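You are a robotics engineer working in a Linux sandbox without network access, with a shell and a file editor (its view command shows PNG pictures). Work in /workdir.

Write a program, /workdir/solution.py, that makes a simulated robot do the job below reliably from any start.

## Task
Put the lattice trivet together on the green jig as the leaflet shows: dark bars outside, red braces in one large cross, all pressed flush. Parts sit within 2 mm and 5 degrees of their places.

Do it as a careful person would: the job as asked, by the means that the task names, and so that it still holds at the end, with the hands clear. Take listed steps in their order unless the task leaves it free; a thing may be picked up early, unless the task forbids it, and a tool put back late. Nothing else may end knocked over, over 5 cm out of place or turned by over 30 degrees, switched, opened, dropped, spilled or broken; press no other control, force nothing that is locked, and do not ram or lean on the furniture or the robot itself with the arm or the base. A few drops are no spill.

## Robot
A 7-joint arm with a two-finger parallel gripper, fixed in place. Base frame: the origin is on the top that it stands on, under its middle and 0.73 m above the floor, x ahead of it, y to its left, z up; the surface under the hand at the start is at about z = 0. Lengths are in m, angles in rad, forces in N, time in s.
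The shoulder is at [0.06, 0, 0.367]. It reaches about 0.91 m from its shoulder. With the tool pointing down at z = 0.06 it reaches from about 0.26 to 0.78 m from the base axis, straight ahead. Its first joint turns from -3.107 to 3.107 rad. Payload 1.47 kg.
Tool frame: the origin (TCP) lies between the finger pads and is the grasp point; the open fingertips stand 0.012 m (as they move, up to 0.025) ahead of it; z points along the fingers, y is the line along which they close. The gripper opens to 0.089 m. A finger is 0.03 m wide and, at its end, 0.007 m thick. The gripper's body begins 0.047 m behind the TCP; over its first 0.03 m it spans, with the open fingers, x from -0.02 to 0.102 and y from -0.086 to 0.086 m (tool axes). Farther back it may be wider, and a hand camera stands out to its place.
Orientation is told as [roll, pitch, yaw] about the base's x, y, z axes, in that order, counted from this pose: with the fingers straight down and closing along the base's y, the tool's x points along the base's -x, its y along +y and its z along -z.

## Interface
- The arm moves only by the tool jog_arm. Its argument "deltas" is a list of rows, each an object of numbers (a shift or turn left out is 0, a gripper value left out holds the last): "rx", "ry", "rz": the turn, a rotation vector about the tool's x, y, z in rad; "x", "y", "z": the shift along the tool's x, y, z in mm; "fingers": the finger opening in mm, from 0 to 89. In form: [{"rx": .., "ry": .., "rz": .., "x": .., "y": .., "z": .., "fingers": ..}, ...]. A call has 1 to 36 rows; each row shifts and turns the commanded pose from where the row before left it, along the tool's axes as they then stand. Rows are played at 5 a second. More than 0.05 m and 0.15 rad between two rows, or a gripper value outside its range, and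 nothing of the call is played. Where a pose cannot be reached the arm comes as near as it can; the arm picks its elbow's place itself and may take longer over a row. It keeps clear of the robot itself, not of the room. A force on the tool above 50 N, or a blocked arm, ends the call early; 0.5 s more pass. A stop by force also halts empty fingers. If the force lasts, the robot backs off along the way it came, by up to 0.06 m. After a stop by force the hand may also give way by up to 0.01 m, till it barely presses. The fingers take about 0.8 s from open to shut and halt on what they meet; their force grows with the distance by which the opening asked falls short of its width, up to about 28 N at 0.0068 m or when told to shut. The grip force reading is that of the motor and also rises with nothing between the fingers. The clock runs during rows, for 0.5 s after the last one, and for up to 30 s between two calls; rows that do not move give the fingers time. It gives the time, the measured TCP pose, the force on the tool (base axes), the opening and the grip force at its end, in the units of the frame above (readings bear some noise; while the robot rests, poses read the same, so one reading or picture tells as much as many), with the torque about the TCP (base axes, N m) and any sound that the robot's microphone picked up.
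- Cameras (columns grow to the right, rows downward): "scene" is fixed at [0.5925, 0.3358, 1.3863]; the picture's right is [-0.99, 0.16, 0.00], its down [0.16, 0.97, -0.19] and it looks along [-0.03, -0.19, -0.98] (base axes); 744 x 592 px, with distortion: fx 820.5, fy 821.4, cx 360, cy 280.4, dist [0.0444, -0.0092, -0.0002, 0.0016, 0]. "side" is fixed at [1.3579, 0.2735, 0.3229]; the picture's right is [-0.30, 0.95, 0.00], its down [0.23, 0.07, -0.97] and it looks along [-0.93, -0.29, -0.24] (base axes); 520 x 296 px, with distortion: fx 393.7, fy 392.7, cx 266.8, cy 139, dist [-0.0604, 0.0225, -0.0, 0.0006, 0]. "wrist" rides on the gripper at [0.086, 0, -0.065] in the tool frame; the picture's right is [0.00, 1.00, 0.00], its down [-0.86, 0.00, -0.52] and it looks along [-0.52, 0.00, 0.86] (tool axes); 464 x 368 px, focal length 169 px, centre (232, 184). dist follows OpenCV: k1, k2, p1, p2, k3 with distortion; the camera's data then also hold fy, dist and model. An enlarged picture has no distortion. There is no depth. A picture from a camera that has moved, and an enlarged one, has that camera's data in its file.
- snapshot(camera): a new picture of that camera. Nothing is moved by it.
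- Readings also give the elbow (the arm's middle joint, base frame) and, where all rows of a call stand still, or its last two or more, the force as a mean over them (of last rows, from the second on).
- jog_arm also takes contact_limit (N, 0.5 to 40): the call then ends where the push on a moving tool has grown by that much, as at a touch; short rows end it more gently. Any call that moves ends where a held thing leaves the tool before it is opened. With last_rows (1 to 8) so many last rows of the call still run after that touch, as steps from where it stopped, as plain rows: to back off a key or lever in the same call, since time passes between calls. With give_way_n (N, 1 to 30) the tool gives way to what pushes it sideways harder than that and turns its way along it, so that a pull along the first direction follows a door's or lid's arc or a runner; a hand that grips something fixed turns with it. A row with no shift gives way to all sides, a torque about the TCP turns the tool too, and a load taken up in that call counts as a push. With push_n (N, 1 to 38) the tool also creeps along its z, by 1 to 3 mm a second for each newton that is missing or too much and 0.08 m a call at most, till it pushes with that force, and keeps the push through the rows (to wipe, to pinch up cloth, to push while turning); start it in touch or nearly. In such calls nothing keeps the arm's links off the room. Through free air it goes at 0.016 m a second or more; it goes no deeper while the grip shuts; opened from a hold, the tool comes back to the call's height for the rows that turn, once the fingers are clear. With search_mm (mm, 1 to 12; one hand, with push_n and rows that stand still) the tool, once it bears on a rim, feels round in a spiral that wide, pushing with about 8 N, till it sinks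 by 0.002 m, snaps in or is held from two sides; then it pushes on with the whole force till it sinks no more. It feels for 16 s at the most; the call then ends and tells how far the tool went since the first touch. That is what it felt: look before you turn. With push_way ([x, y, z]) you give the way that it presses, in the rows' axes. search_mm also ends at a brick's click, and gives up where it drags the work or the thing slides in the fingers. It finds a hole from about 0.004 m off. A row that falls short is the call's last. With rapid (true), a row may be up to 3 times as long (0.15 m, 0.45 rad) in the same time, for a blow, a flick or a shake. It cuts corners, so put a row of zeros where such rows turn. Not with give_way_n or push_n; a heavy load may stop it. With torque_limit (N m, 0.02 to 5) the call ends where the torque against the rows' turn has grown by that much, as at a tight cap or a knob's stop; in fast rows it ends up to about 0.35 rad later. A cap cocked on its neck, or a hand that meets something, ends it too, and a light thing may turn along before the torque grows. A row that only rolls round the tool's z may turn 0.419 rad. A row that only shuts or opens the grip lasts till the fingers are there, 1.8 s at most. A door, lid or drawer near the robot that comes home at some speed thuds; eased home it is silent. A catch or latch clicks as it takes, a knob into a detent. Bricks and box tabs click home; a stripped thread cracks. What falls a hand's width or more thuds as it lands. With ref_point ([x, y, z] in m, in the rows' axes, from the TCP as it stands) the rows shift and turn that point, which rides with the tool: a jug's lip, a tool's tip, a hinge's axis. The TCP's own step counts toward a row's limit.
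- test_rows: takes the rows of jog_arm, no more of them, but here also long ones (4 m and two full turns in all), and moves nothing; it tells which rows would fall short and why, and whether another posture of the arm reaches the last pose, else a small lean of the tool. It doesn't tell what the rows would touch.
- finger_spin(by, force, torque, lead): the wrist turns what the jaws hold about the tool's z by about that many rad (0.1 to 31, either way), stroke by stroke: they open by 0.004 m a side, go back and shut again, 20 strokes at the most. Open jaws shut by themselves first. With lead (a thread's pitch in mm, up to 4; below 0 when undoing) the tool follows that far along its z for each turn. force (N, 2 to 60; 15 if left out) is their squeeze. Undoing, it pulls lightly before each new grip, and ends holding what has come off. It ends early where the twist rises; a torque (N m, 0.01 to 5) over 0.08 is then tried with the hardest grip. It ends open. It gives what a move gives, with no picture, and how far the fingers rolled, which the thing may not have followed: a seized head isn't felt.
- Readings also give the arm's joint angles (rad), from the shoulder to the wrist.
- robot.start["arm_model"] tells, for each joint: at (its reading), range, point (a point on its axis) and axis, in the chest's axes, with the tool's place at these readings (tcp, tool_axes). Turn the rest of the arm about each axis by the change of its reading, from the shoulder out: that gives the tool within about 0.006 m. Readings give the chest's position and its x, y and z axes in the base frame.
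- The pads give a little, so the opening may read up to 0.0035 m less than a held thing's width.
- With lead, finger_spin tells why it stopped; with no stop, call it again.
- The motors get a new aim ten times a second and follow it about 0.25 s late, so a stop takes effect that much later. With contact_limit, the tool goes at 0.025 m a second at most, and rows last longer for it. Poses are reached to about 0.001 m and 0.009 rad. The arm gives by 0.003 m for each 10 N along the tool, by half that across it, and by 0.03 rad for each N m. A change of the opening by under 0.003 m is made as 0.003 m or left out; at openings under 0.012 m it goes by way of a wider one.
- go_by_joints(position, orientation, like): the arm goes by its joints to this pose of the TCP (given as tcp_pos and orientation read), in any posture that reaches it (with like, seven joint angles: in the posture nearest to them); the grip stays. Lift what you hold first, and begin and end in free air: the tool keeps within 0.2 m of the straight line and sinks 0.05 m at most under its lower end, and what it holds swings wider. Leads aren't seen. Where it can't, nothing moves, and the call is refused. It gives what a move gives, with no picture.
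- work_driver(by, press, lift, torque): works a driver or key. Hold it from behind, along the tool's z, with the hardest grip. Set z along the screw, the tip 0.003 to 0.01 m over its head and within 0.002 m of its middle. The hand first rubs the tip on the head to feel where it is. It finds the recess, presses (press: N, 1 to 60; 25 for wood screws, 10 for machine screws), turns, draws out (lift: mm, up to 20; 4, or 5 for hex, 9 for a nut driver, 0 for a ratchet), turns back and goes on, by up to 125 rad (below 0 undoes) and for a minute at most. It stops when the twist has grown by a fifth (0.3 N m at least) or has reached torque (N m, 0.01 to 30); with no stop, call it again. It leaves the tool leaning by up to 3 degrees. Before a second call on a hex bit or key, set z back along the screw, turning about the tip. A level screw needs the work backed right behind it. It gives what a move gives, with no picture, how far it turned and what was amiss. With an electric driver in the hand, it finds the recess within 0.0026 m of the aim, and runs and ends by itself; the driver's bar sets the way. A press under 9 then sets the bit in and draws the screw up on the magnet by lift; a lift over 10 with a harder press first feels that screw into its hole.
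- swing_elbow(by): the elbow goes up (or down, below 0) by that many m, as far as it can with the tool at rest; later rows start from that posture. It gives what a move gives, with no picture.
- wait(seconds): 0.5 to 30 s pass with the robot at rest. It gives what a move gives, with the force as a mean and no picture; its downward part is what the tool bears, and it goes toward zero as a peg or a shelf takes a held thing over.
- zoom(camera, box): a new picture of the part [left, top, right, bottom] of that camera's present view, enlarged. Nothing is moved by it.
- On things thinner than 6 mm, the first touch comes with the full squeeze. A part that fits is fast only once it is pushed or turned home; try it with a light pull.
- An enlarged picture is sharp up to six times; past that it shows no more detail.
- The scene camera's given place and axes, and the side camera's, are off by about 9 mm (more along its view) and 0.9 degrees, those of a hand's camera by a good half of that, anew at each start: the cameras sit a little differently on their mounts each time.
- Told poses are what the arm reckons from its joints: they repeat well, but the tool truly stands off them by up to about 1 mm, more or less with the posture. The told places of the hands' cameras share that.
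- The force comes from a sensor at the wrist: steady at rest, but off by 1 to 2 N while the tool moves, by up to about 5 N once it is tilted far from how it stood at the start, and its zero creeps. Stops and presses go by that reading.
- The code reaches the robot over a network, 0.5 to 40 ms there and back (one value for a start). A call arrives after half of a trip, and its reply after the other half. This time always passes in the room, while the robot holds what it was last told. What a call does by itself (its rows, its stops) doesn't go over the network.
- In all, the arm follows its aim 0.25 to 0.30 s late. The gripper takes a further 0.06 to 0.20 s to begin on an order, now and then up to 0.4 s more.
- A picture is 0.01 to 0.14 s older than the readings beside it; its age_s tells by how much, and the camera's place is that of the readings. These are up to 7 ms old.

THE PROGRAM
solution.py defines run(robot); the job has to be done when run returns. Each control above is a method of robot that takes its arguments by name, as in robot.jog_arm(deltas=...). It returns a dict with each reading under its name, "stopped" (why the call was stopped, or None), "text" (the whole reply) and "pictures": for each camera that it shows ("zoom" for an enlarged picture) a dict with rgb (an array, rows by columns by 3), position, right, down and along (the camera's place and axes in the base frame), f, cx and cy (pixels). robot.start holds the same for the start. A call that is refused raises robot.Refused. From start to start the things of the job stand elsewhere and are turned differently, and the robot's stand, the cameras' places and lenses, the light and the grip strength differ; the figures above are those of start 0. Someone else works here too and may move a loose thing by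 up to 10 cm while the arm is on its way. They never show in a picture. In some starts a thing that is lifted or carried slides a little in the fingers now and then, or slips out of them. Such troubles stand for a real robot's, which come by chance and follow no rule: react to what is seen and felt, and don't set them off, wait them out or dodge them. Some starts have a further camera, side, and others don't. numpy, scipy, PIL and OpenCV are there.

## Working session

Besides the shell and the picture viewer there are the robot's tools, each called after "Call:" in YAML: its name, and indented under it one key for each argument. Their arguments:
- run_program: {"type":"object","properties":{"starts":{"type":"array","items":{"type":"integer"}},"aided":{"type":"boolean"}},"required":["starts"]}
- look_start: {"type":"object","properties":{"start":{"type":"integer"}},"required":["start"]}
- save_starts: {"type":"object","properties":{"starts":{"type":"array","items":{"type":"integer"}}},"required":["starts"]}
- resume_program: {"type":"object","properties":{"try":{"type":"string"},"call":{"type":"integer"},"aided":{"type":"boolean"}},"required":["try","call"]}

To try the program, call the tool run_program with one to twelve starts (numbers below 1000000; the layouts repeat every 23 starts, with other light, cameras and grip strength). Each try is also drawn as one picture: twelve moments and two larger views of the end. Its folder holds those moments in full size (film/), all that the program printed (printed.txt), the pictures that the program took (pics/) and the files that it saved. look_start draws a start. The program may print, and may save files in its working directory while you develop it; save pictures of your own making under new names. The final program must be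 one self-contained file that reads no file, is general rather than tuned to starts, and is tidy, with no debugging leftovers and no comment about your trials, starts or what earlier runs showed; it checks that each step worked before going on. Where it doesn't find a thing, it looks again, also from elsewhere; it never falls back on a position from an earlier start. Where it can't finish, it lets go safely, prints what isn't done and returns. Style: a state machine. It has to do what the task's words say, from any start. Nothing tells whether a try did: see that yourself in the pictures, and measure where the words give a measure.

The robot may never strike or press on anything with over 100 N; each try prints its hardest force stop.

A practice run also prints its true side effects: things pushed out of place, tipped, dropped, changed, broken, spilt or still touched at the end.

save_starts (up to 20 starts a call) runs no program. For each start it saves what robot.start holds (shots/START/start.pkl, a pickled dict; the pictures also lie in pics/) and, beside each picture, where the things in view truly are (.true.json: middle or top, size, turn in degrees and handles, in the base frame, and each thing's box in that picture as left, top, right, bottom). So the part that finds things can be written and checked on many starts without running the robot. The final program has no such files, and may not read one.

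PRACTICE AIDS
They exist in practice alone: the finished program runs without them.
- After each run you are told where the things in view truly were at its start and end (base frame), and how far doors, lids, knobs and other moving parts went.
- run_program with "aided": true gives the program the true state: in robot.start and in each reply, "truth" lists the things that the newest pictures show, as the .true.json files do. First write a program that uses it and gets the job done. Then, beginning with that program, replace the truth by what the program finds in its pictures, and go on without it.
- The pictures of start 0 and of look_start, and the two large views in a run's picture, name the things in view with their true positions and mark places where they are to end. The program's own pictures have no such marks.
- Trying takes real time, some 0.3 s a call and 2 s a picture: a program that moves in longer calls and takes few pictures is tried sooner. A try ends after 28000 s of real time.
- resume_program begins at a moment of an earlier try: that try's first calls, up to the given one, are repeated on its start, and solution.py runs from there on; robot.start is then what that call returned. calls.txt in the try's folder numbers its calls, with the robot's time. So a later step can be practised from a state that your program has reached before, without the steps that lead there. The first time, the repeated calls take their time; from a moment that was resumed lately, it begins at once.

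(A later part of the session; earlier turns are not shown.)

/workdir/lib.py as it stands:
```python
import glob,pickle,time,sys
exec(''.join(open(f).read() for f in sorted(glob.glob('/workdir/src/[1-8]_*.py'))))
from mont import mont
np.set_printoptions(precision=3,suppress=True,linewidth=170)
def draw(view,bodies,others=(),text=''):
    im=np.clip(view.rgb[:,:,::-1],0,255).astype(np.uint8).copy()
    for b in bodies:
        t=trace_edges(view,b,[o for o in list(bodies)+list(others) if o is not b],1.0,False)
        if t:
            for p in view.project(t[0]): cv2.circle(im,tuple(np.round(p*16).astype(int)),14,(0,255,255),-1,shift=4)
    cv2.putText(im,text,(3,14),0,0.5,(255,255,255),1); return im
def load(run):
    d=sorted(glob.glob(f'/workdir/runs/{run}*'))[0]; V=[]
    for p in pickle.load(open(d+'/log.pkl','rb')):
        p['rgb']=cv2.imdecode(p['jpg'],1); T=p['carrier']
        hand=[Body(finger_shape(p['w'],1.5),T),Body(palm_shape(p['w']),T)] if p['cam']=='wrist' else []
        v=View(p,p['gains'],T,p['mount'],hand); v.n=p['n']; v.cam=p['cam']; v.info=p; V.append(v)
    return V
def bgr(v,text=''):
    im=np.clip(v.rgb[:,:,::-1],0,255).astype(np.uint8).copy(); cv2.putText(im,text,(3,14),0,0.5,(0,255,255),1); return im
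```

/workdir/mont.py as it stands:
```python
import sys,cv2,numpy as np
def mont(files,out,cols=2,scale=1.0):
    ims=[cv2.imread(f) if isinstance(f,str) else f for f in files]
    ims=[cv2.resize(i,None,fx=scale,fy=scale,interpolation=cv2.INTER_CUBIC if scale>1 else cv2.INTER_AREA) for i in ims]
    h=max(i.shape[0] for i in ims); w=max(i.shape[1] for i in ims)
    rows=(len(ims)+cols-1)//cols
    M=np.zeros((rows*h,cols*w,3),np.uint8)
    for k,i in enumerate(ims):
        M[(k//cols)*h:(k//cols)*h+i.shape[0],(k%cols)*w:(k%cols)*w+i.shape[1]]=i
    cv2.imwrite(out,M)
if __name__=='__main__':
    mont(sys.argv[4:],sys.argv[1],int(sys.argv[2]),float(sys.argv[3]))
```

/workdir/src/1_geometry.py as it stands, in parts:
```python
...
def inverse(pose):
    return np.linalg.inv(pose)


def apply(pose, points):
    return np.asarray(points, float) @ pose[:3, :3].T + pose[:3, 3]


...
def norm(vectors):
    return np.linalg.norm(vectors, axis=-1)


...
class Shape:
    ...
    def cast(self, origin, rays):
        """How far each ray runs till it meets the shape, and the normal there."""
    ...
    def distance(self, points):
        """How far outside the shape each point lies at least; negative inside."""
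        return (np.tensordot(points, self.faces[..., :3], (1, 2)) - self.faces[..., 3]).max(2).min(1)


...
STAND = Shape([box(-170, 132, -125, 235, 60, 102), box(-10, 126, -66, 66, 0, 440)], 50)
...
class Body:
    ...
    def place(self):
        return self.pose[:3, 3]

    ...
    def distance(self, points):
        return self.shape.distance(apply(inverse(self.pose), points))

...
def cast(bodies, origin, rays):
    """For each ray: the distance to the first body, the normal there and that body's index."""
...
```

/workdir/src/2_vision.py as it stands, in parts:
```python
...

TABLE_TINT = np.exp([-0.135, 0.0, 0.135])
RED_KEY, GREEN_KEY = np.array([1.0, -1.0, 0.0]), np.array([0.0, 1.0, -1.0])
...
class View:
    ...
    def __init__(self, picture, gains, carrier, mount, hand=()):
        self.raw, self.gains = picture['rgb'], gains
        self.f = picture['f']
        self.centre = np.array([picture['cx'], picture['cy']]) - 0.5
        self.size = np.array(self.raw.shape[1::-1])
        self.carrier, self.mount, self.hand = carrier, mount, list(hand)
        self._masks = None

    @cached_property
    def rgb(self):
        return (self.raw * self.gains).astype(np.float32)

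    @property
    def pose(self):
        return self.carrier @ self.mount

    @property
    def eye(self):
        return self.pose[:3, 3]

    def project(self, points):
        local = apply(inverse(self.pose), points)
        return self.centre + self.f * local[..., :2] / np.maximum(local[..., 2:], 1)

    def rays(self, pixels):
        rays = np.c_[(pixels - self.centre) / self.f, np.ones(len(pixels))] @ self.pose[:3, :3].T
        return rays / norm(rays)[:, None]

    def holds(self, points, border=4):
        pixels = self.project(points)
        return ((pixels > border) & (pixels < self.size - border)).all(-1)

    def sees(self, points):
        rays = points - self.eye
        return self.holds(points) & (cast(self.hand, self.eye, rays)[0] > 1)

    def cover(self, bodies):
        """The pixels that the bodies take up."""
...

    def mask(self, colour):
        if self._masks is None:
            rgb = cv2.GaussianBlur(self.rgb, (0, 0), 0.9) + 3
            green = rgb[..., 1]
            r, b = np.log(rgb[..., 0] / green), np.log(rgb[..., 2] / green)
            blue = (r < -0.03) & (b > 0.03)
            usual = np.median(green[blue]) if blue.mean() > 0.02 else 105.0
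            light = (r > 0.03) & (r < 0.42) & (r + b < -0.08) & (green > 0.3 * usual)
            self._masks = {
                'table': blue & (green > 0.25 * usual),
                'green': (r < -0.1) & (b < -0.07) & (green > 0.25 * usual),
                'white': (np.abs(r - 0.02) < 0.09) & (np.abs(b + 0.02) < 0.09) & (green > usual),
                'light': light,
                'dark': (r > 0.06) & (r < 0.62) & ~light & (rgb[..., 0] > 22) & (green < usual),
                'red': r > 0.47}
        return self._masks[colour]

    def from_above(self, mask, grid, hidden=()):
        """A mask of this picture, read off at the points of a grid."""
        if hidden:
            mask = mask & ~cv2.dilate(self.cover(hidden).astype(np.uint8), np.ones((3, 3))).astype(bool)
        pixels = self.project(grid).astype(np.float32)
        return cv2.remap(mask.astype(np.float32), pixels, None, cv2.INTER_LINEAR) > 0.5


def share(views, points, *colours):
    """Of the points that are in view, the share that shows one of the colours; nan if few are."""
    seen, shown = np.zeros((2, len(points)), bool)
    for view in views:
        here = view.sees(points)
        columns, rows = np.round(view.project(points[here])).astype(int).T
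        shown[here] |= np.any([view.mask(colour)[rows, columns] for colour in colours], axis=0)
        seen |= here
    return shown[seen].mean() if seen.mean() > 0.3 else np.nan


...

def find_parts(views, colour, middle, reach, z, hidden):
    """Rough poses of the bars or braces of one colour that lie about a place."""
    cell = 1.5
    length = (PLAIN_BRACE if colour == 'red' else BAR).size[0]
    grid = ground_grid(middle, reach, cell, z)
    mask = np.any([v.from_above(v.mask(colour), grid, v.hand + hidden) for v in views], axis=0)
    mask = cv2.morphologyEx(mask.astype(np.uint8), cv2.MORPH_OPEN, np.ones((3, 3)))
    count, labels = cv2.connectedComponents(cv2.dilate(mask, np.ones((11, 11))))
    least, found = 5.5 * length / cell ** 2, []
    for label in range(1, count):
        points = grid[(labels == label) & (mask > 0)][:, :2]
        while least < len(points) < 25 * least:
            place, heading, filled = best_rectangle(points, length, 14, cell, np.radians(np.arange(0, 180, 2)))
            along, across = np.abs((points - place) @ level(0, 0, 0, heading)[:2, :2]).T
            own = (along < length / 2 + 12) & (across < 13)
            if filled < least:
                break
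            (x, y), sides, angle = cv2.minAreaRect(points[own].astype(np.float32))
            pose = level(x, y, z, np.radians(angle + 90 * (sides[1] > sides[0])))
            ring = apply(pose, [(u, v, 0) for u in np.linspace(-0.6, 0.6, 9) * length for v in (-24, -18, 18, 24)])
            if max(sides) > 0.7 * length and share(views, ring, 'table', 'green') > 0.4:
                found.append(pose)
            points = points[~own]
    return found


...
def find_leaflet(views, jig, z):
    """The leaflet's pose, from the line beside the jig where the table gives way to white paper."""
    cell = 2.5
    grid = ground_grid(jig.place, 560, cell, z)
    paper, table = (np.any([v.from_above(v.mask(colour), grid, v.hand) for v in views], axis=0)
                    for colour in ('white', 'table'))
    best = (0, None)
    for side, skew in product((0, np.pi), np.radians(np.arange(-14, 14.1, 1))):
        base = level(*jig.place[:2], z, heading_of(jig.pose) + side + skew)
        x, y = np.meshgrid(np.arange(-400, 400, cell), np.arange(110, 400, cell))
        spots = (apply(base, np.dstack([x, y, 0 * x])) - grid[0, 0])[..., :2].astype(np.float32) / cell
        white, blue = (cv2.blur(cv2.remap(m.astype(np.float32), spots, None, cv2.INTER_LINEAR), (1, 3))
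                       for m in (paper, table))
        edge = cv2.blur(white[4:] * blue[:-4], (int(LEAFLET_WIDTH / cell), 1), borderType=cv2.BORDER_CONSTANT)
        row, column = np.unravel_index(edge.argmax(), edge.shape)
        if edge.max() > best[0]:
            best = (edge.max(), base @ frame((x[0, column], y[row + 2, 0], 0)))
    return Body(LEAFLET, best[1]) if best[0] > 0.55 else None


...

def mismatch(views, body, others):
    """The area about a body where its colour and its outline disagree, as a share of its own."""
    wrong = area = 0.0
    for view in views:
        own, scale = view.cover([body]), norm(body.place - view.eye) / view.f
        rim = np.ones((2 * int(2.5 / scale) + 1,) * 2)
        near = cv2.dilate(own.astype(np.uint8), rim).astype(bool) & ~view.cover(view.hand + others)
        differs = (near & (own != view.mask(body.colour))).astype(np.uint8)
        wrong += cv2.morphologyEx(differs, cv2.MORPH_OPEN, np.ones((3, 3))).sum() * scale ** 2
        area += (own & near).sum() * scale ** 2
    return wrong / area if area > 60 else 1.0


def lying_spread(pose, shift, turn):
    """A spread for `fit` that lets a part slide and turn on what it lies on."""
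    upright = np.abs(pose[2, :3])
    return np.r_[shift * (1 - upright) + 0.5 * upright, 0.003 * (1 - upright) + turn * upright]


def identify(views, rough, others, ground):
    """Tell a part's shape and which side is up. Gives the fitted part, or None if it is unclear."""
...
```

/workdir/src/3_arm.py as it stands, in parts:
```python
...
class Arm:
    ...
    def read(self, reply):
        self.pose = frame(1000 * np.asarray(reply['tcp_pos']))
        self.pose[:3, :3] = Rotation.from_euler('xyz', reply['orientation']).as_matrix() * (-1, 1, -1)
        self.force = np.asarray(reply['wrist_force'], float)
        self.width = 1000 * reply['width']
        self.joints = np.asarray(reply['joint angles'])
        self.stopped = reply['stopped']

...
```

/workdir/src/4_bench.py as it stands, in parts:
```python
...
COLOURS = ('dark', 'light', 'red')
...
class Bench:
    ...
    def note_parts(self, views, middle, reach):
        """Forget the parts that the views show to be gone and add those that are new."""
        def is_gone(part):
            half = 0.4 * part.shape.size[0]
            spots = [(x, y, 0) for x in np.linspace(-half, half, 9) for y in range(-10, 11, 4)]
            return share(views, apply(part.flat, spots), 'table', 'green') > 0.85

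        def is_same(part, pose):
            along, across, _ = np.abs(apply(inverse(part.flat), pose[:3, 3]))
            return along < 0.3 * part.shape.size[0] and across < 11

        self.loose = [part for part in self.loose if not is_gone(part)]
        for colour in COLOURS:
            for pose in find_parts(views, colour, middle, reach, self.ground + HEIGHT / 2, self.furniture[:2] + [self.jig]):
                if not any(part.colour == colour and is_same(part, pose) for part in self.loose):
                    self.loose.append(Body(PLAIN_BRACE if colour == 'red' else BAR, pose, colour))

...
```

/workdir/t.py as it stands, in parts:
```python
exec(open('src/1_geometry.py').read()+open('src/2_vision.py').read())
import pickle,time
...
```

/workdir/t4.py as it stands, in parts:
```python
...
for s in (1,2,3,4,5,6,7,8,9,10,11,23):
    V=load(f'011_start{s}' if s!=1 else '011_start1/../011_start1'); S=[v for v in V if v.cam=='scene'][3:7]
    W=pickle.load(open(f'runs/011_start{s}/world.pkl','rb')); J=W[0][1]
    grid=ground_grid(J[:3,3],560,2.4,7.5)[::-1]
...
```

View /workdir/pics/a.png

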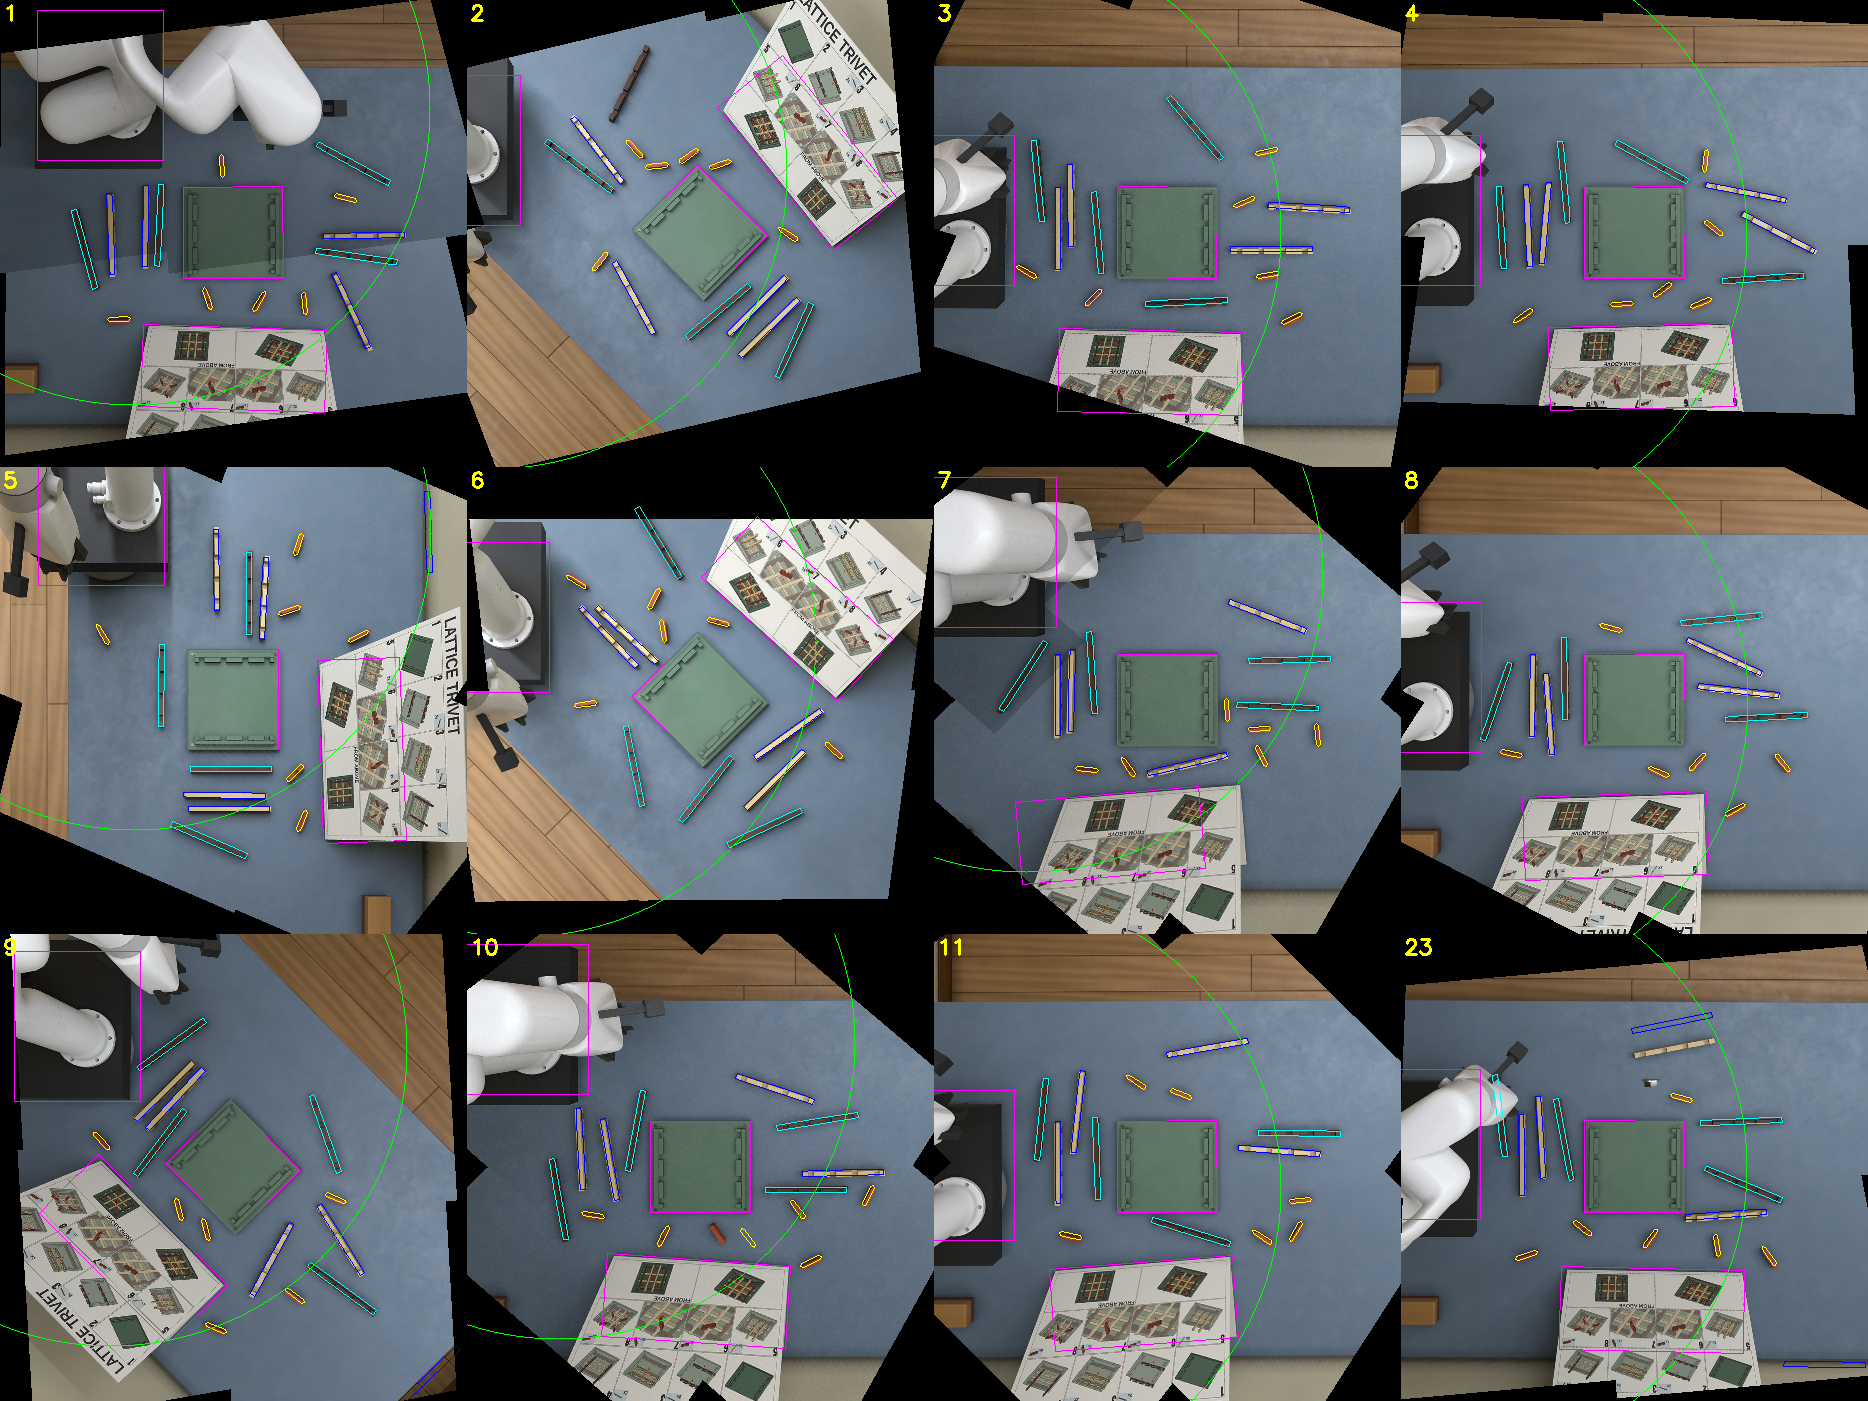

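```bash
cd /workdir; sed -i "s|d=sorted(glob.glob(f'/workdir/runs/{run}\*'))\[0\]|d=f'/workdir/runs/{run}'; d=d if glob.glob(d) else sorted(glob.glob(d+'*'))[0]|" lib.py; cat > t5.py <<'E'
exec(open('lib.py').read())
rng=np.random.default_rng(0); D={}
for s in (1,2,3,4,5,6,7,8,9,10,11,23):
    V=load(f'011_start{s}'); W=pickle.load(open(f'runs/011_start{s}/world.pkl','rb'))
    B=[Body(globals()[n],T,c) for n,T,c in W]; 
    print(s,V[3].gains,[v for v in V if v.cam=='scene'][0].gains)
    for k,v in enumerate(V):
        if k<16: continue
        if v.cam=='scene' and k>19: continue
        rgb=cv2.GaussianBlur(v.rgb,(0,0),0.9)+3; g=rgb[...,1]; r,b=np.log(rgb[...,0]/g),np.log(rgb[...,2]/g)
        blue=(r<-0.03)&(b>0.03); usual=np.median(g[blue]) if blue.mean()>0.02 else 105
        hand=cv2.dilate(v.cover(v.hand).astype(np.uint8),np.ones((9,9)))>0
        for body in B:
            if body.colour=='other' or not v.holds(body.place[None])[0] or norm(body.place-v.eye)>(230 if v.cam=='wrist' else 3000): continue
            c=v.cover([body]).astype(np.uint8); e=5 if v.cam=='scene' else 7
            m=(cv2.erode(c,np.ones((e,e)))>0)&~hand&~v.cover([o for o in B if o is not body and o.colour in('dark','light','red')])
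            if m.sum()<20 or v.mask('table')[m].mean()>0.5: continue
            ring=(cv2.dilate(c,np.ones((25,25)))>0)&~(cv2.dilate(v.cover([o for o in B if o.colour!='other']).astype(np.uint8),np.ones((9,9)))>0)&~hand
            for name,mm in ((body.colour,m),('table',ring)):
                idx=np.flatnonzero(mm)
                if len(idx)==0: continue
                idx=rng.choice(idx,150); D.setdefault((v.cam,name),[]).append(np.c_[r.ravel()[idx],b.ravel()[idx],g.ravel()[idx]/usual,g.ravel()[idx],np.full(150,s),np.full(150,k)])
D={k:np.vstack(x) for k,x in D.items()}; pickle.dump(D,open('colours.pkl','wb'))
ims=[]; C=dict(dark=(255,255,0),light=(0,255,255),red=(0,0,255),green=(0,255,0),table=(255,80,80))
for cam in ('wrist','scene'):
    for j,(lo,hi) in ((1,(-1.0,0.6)),(2,(0,2.4))):
        acc=np.zeros((600,800,3),np.float32)
        for n,c in C.items():
            X=D[cam,n]; H=np.histogram2d(hi-X[:,j],X[:,0],bins=(300,400),range=((0,hi-lo),(-0.6,1.4)))[0]
            acc+=cv2.resize(np.minimum(np.log1p(H)/2.5,1),(800,600),interpolation=0)[...,None]*np.array(c)*0.8
        im=np.clip(acc,0,255).astype(np.uint8)
        for t in np.arange(-0.6,1.4,0.2): x=int((t+.6)*400); cv2.line(im,(x,0),(x,600),(60,60,60)); cv2.putText(im,f'{t:.1f}',(x,595),0,0.4,(255,255,255))
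        for t in np.arange(lo,hi,0.2): y=int((hi-t)/(hi-lo)*600); cv2.line(im,(0,y),(800,y),(60,60,60)); cv2.putText(im,f'{t:.1f}',(0,y),0,0.4,(255,255,255))
        ims.append(im)
mont(ims,'pics/a.png',2,1)
E
python3 t5.py
```

```text
1 [1.004 1.    1.013] [1.008 1.    1.009]
2 [0.987 1.    1.023] [0.968 1.    1.034]
3 [1.043 1.    0.976] [1.038 1.    0.968]
4 [1.004 1.    0.998] [0.99  1.    1.015]
5 [1.01 1.   0.99] [0.971 1.    1.018]
6 [0.989 1.    1.011] [0.998 1.    1.012]
7 [0.998 1.    0.992] [0.974 1.    1.021]
8 [0.974 1.    1.015] [0.975 1.    1.029]
9 [0.963 1.    1.039] [0.968 1.    1.02 ]
10 [0.981 1.    1.013] [1.043 1.    1.019]
11 [0.957 1.    1.049] [0.976 1.    1.036]
23 [1.083 1.    0.968] [0.987 1.    1.02 ]
```

View /workdir/pics/a.png

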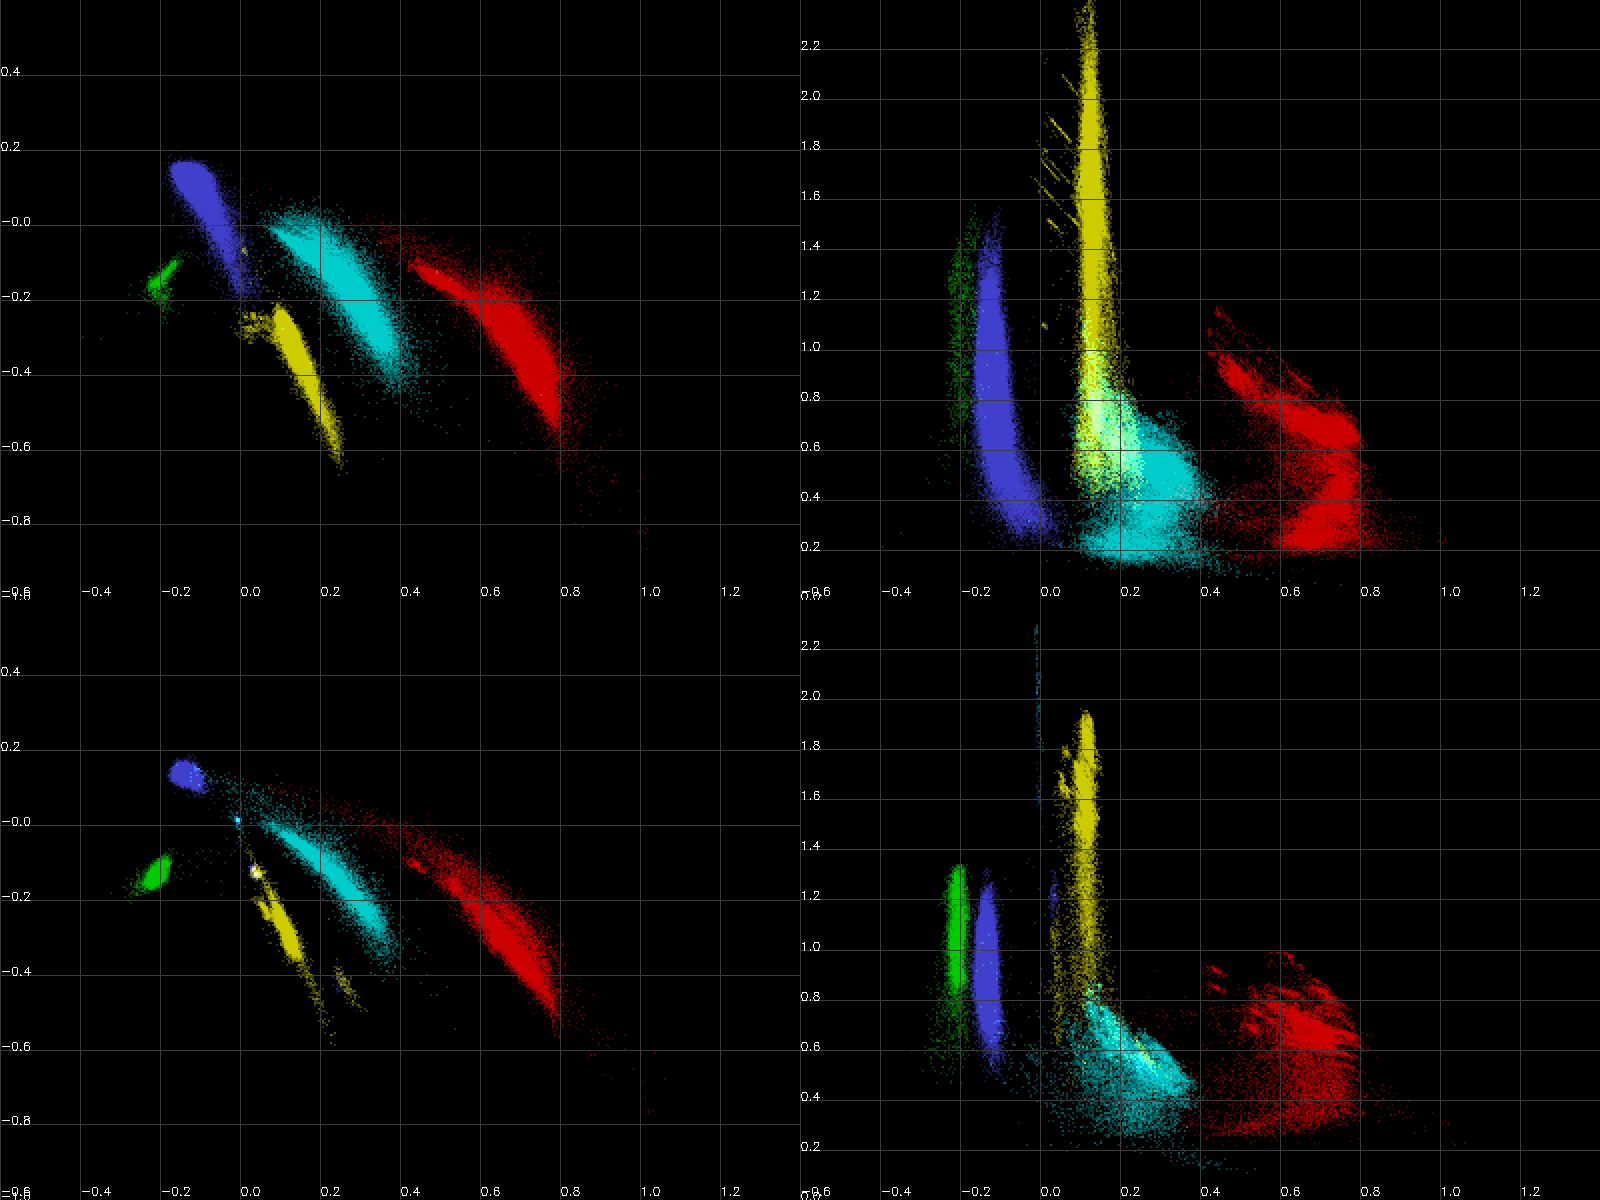

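```bash
cd /workdir; python3 - <<'E'
s=open('src/2_vision.py').read()
a=s.index("    def mask(self, colour):"); b=s.index("    def from_above")
s=s[:a]+'''    @cached_property
    def masks(self):
        """The pixels of each colour, by the logarithms of red and blue over green."""
        rgb = cv2.GaussianBlur(self.rgb, (0, 0), 0.9) + 3
        r, b = np.log(rgb[..., 0] / rgb[..., 1]), np.log(rgb[..., 2] / rgb[..., 1])
        blue = (r < -0.03) & (b > 0.03)
        bright = rgb[..., 1] / (np.median(rgb[blue, 1]) if blue.mean() > 0.02 else 105.0)
        green = (r + 0.4 * b < -0.15) & (b < -0.03) & (bright > 0.2)
        red = (r > 0.33) & (r + 0.55 * b > 0.29)
        shaded = (bright < 0.65) & (b > -0.18)
        return {'green': green, 'red': red,
                'table': (r + 0.4 * b < -0.03) & (r < 0.01) & ((b > 0.03) | shaded) & (bright > 0.22) & ~green,
                'white': (np.abs(r - 0.02) < 0.08) & (np.abs(b + 0.02) < 0.09) & (bright > 0.7),
                'light': (b < -0.18) & (r > 0) & (r + 0.4 * b < 0.065) & (bright > 0.3),
                'dark': (r > 0.05) & (r + 0.6 * b > 0.025) & ~red & (bright < 1.25) & (rgb[..., 0] > 18)}

'''+s[b:]
s=s.replace("        self._masks = None\n","")
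import re
s=re.sub(r"\.mask\(([^()]*)\)",r".masks[\1]",s)
s=s.replace('''    def sees(self, points):
        rays = points - self.eye
        return self.holds(points) & (cast(self.hand, self.eye, rays)[0] > 1)''','''    def sees(self, points, hidden=()):
        return self.holds(points) & (cast(self.hand + list(hidden), self.eye, points - self.eye)[0] > 1)''')
s=s.replace("def share(views, points, *colours):","def share(views, points, colours, hidden=()):").replace("here = view.sees(points)","here = view.sees(points, hidden)")
s=s.replace("""            ring = apply(pose, [(u, v, 0) for u in np.linspace(-0.6, 0.6, 9) * length for v in (-24, -18, 18, 24)])
            if max(sides) > 0.7 * length and share(views, ring, 'table', 'green') > 0.4:
                found.append(pose)
""","""            beside = np.array(list(product(np.linspace(-0.5, 0.5, 7) * length, range(16, 41, 6), [0])))
            bare = [share(views, apply(pose, side * beside), BARE, furniture) for side in (-1, 1)]
            if max(sides) > 0.6 * length and not np.less(bare, 0.25).any() and np.greater(bare, 0.4).any():
                found.append(pose)
""")
s=s.replace("def find_parts(views, colour, middle, reach, z, hidden):","def find_parts(views, colour, middle, reach, z, furniture, hidden):").replace("grid, v.hand + hidden) for v in views]","grid, v.hand + furniture + hidden) for v in views]")
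s=s.replace("TABLE_TINT =","BARE = ('table', 'green')\nTABLE_TINT =")
s=s.replace("""    best = (0, None)
    for side, skew""","""    paper &= ~table
    best = (0, None)
    for side, skew""")
a=s.index("def mismatch"); b=s.index("def lying_spread")
s=s[:a]+'''def mismatch(views, body, others):
    """The area about a body where its colour and its outline disagree, as a share of its own."""
    wrong = area = 0.0
    for view in views:
        own, scale = view.cover([body]), norm(body.place - view.eye) / view.f
        near = cv2.dilate(own.astype(np.uint8), np.ones((2 * int(2.5 / scale) + 1,) * 2)) > 0
        free, coloured = ~view.cover(view.hand), view.masks[body.colour]
        foreign = np.any([mask for colour, mask in view.masks.items() if colour != body.colour], axis=0)
        missing = own & ~coloured & np.where(view.cover(others), view.masks['table'] | view.masks['green'], foreign)
        spare = near & ~own & coloured & ~view.cover([other for other in others if other.colour == body.colour])
        differs = ((missing | spare) & free).astype(np.uint8)
        wrong += cv2.morphologyEx(differs, cv2.MORPH_OPEN, np.ones((3, 3))).sum() * scale ** 2
        area += (own & free).sum() * scale ** 2
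    return wrong / area if area > 60 else 1.0


'''+s[b:]
open('src/2_vision.py','w').write(s)
s=open('src/4_bench.py').read()
s=s.replace("spots), 'table', 'green') > 0.85","spots), BARE) > 0.85").replace("self.furniture[:2] + [self.jig]):","self.furniture[:2], [self.jig]):")
open('src/4_bench.py','w').write(s)
E
cat > t6.py <<'E'
exec(open('lib.py').read())
import io,contextlib
for s in (1,2,3,4,5,6,7,8,9,10,11,23):
    V=load(f'011_start{s}'); W=pickle.load(open(f'runs/011_start{s}/world.pkl','rb'))
    B=[Body(globals()[n],T,c) for n,T,c in W]; J=B[0]; S=[v for v in V if v.cam=='scene']
    for v in S[:3]: v.carrier=S[3].carrier
    lf=find_leaflet(S[:3],J,0); lf2=find_leaflet(S[3:7],J,0)
    fur=[Body(STAND,np.eye(4)),lf]
    n=[len(find_parts(S[3:7],c,J.place,560,7.7,fur,[J])) for c in COLOURS]
    parts=[b for b in B if b.colour in COLOURS]; false=0; ids=[]
    groups={}
    for k,v in enumerate(V):
        if v.cam=='wrist' and k>16: groups.setdefault(tuple(v.carrier[:3,3]),[]).append(v)
    for G in groups.values():
        c=G[0].eye+G[0].rays(G[0].size[None]/2)[0]*(G[0].eye[2]-7)/-G[0].rays(G[0].size[None]/2)[0][2]
        for col in COLOURS:
            for T in find_parts(G,col,c,170,7.7,fur,[J]):
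                if not any(p.colour==col and p.distance(T[None,:3,3])[0]<8 for p in parts): false+=1; print('  new',col,T[:2,3])
        p=min(parts,key=lambda p:p.distance(c[None])[0])
        if p.distance(c[None])[0]<25:
            f=io.StringIO()
            with contextlib.redirect_stdout(f): q=identify(G,p,[o for o in parts if o is not p]+[J],J.place[2]-12)
            sc=sorted(map(float,f.getvalue().split('[')[-1].strip()[:-1].split()))
            ids.append('%s%d/%d%s'%(p.colour[0],100*sc[0],100*(sc[1]-sc[0]),'' if q and q.shape is p.shape and q.pose[2,2]*p.pose[2,2]>0.5 else '!'))
    print(s,(inverse(J.pose)@lf.pose)[:2,3].round(),(inverse(J.pose)@lf2.pose)[:2,3].round(),n,false,' '.join(ids))
E
python3 t6.py
```

```text
1 [ -4. 230.] [ -4. 230.] [4, 4, 6] 0 r0/4 d2/9 r0/4 l2/9 d2/8 l2/6 r0/4 r1/4 r1/5 d0/10 l1/10 l1/10 d0/12 r1/2
2 [ -36. -225.] [ -36. -225.] [4, 4, 6] 0 l2/6 l3/7 r0/4 r0/4 r0/4 r1/4 r0/4 l2/6 d1/8 l1/9 l0/12 r1/1 d0/12
3 [ 39. 242.] [ 37. 242.] [4, 4, 6] 0 d0/10 l0/9 l0/9 d0/11 r1/4 r2/2 d3/7 r0/4 r1/4 d4/7 r0/3 l2/5 l2/6 r0/4
4 [-14. 227.] [-14. 230.] [4, 4, 6] 0 d0/12 l0/10 l0/10 d0/10 r1/0! r0/4 r1/5 r0/4 r1/4 d3/7 r0/4 l1/8 l2/9 d3/8
5 [-125. -214.] [-125. -214.] [4, 4, 6] 0 r1/4 d2/9 d0/11 l0/10 l2/8 d0/11 r1/5 r0/3 r1/4 r0/4 d3/9 l2/6 r0/4 l3/5
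6 [ -13. -226.] [ -13. -226.] [4, 4, 6] 0 r0/4 d2/10 d0/10 d0/11 l1/8 l0/9 r0/1 r1/5 r1/5 r0/4 r1/5 l2/5 l2/5 r0/4 d2/8
  new light [ 152.483 -341.316]
7 [ 43. 225.] [ 41. 224.] [4, 4, 6] 1 d0/11 l0/10 l0/9 d0/11 r0/3 r3/4 r1/4 l2/7 r2/4 r0/4 d2/7 r1/4 r0/4 d2/8 l2/7
8 [ 47. 234.] [ 47. 234.] [4, 4, 6] 0 d0/11 l0/9 l0/8 d1/10 r2/0! r0/4 r0/5 r0/4 r1/4 d3/8 l2/6 l3/5 d3/8 r1/5
9 [ 30. 217.] [ 30. 217.] [4, 4, 6] 0 d0/10 l1/8 l1/8 d0/11 r0/4 r1/4 l2/7 r0/4 r0/4 d3/7 l3/6 r0/4 d3/7 r2/0!
10 [  1. 230.] [  4. 230.] [4, 4, 6] 0 l2/6 d2/9 d2/7 r0/4 r1/5 l0/11 d0/13 l0/13 d0/11 r1/0! r1/4 r0/4 l2/6 r1/4
11 [ 64. 235.] [ 66. 235.] [4, 4, 6] 0 d0/10 l0/8 d0/11 l0/8 r2/4 r0/4 l2/6 d3/9 l2/6 r0/4 r0/4 d2/8 r0/4 r1/1!
  new dark [208.923 427.571]
23 [-48. 251.] [-48. 253.] [3, 4, 6] 1 l0/9 d0/11 l0/10 d0/10 r1/4 d2/10 l2/6 d3/8 l2/7 r0/4 r0/4 r1/4 r1/5
```

```bash
cd /workdir; python3 - <<'E'
s=open('src/2_vision.py').read()
s=s.replace("""        foreign = np.any([mask for colour, mask in view.masks.items() if colour != body.colour], axis=0)
        missing = own & ~coloured & np.where(view.cover(others), view.masks['table'] | view.masks['green'], foreign)
""","""        in_front = [other for other in others if other.colour != 'green' and other.place[2] > body.place[2] - 5]
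        missing = own & ~coloured & (view.masks['table'] | view.masks['green'] | ~view.cover(in_front))
""")
open('src/2_vision.py','w').write(s)
E
python3 t6.py
```

```text
1 [ -4. 230.] [ -4. 230.] [4, 4, 6] 0 r0/4 d3/11 r0/4 l2/9 d3/10 l2/8 r0/4 r1/4 r1/7 d0/13 l1/12 l1/12 d1/13 r1/4
2 [ -36. -225.] [ -36. -225.] [4, 4, 6] 0 l2/7 l3/9 r0/4 r0/4 r0/4 r1/6 r0/4 l2/6 d5/11 l1/11 l0/13 r1/4 d0/13
3 [ 39. 242.] [ 37. 242.] [4, 4, 6] 0 d0/13 l0/11 l0/10 d0/14 r1/6 r2/5 d4/9 r0/4 r1/4 d4/9 r0/3 l3/6 l2/6 r0/4
4 [-14. 227.] [-14. 230.] [4, 4, 6] 0 d0/14 l0/11 l0/10 d0/11 r1/4 r0/4 r1/7 r0/4 r1/4 d3/8 r0/4 l2/9 l2/10 d3/9
5 [-125. -214.] [-125. -214.] [4, 4, 6] 0 r1/4 d3/11 d1/14 l0/10 l2/8 d0/13 r1/6 r0/5 r1/4 r0/4 d3/11 l2/7 r0/4 l3/6
6 [ -13. -226.] [ -13. -226.] [4, 4, 6] 0 r0/4 d2/11 d1/12 d1/13 l1/9 l0/11 r0/4 r1/7 r1/5 r0/4 r1/5 l2/7 l2/6 r0/4 d3/10
  new light [ 152.483 -341.316]
7 [ 43. 225.] [ 41. 224.] [4, 4, 6] 1 d0/14 l0/11 l0/12 d0/13 r0/4 r3/6 r1/6 l2/7 r2/4 r0/4 d3/8 r1/4 r0/4 d3/11 l2/7
8 [ 47. 234.] [ 47. 234.] [4, 4, 6] 0 d1/15 l1/9 l0/9 d1/12 r2/4 r0/4 r0/5 r0/4 r1/4 d3/9 l3/6 l3/6 d4/10 r1/7
9 [ 30. 217.] [ 30. 217.] [4, 4, 6] 0 d1/12 l1/8 l1/8 d0/12 r0/4 r1/6 l2/8 r0/4 r0/4 d3/9 l3/6 r0/4 d3/8 r2/3
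10 [  1. 230.] [  4. 230.] [4, 4, 6] 0 l2/7 d2/11 d2/7 r0/4 r1/7 l0/13 d0/14 l0/14 d0/13 r1/4 r1/4 r1/4 l2/6 r1/4
11 [ 64. 235.] [ 66. 235.] [4, 4, 6] 0 d0/13 l2/10 d0/14 l0/8 r2/6 r0/4 l2/7 d3/10 l3/7 r0/4 r0/4 d3/10 r0/4 r1/5
  new dark [208.923 427.571]
23 [-48. 251.] [-48. 253.] [3, 4, 6] 1 l0/11 d0/15 l0/10 d0/14 r1/3 d3/10 l2/7 d3/9 l2/8 r0/4 r0/4 r1/4 r1/6
```

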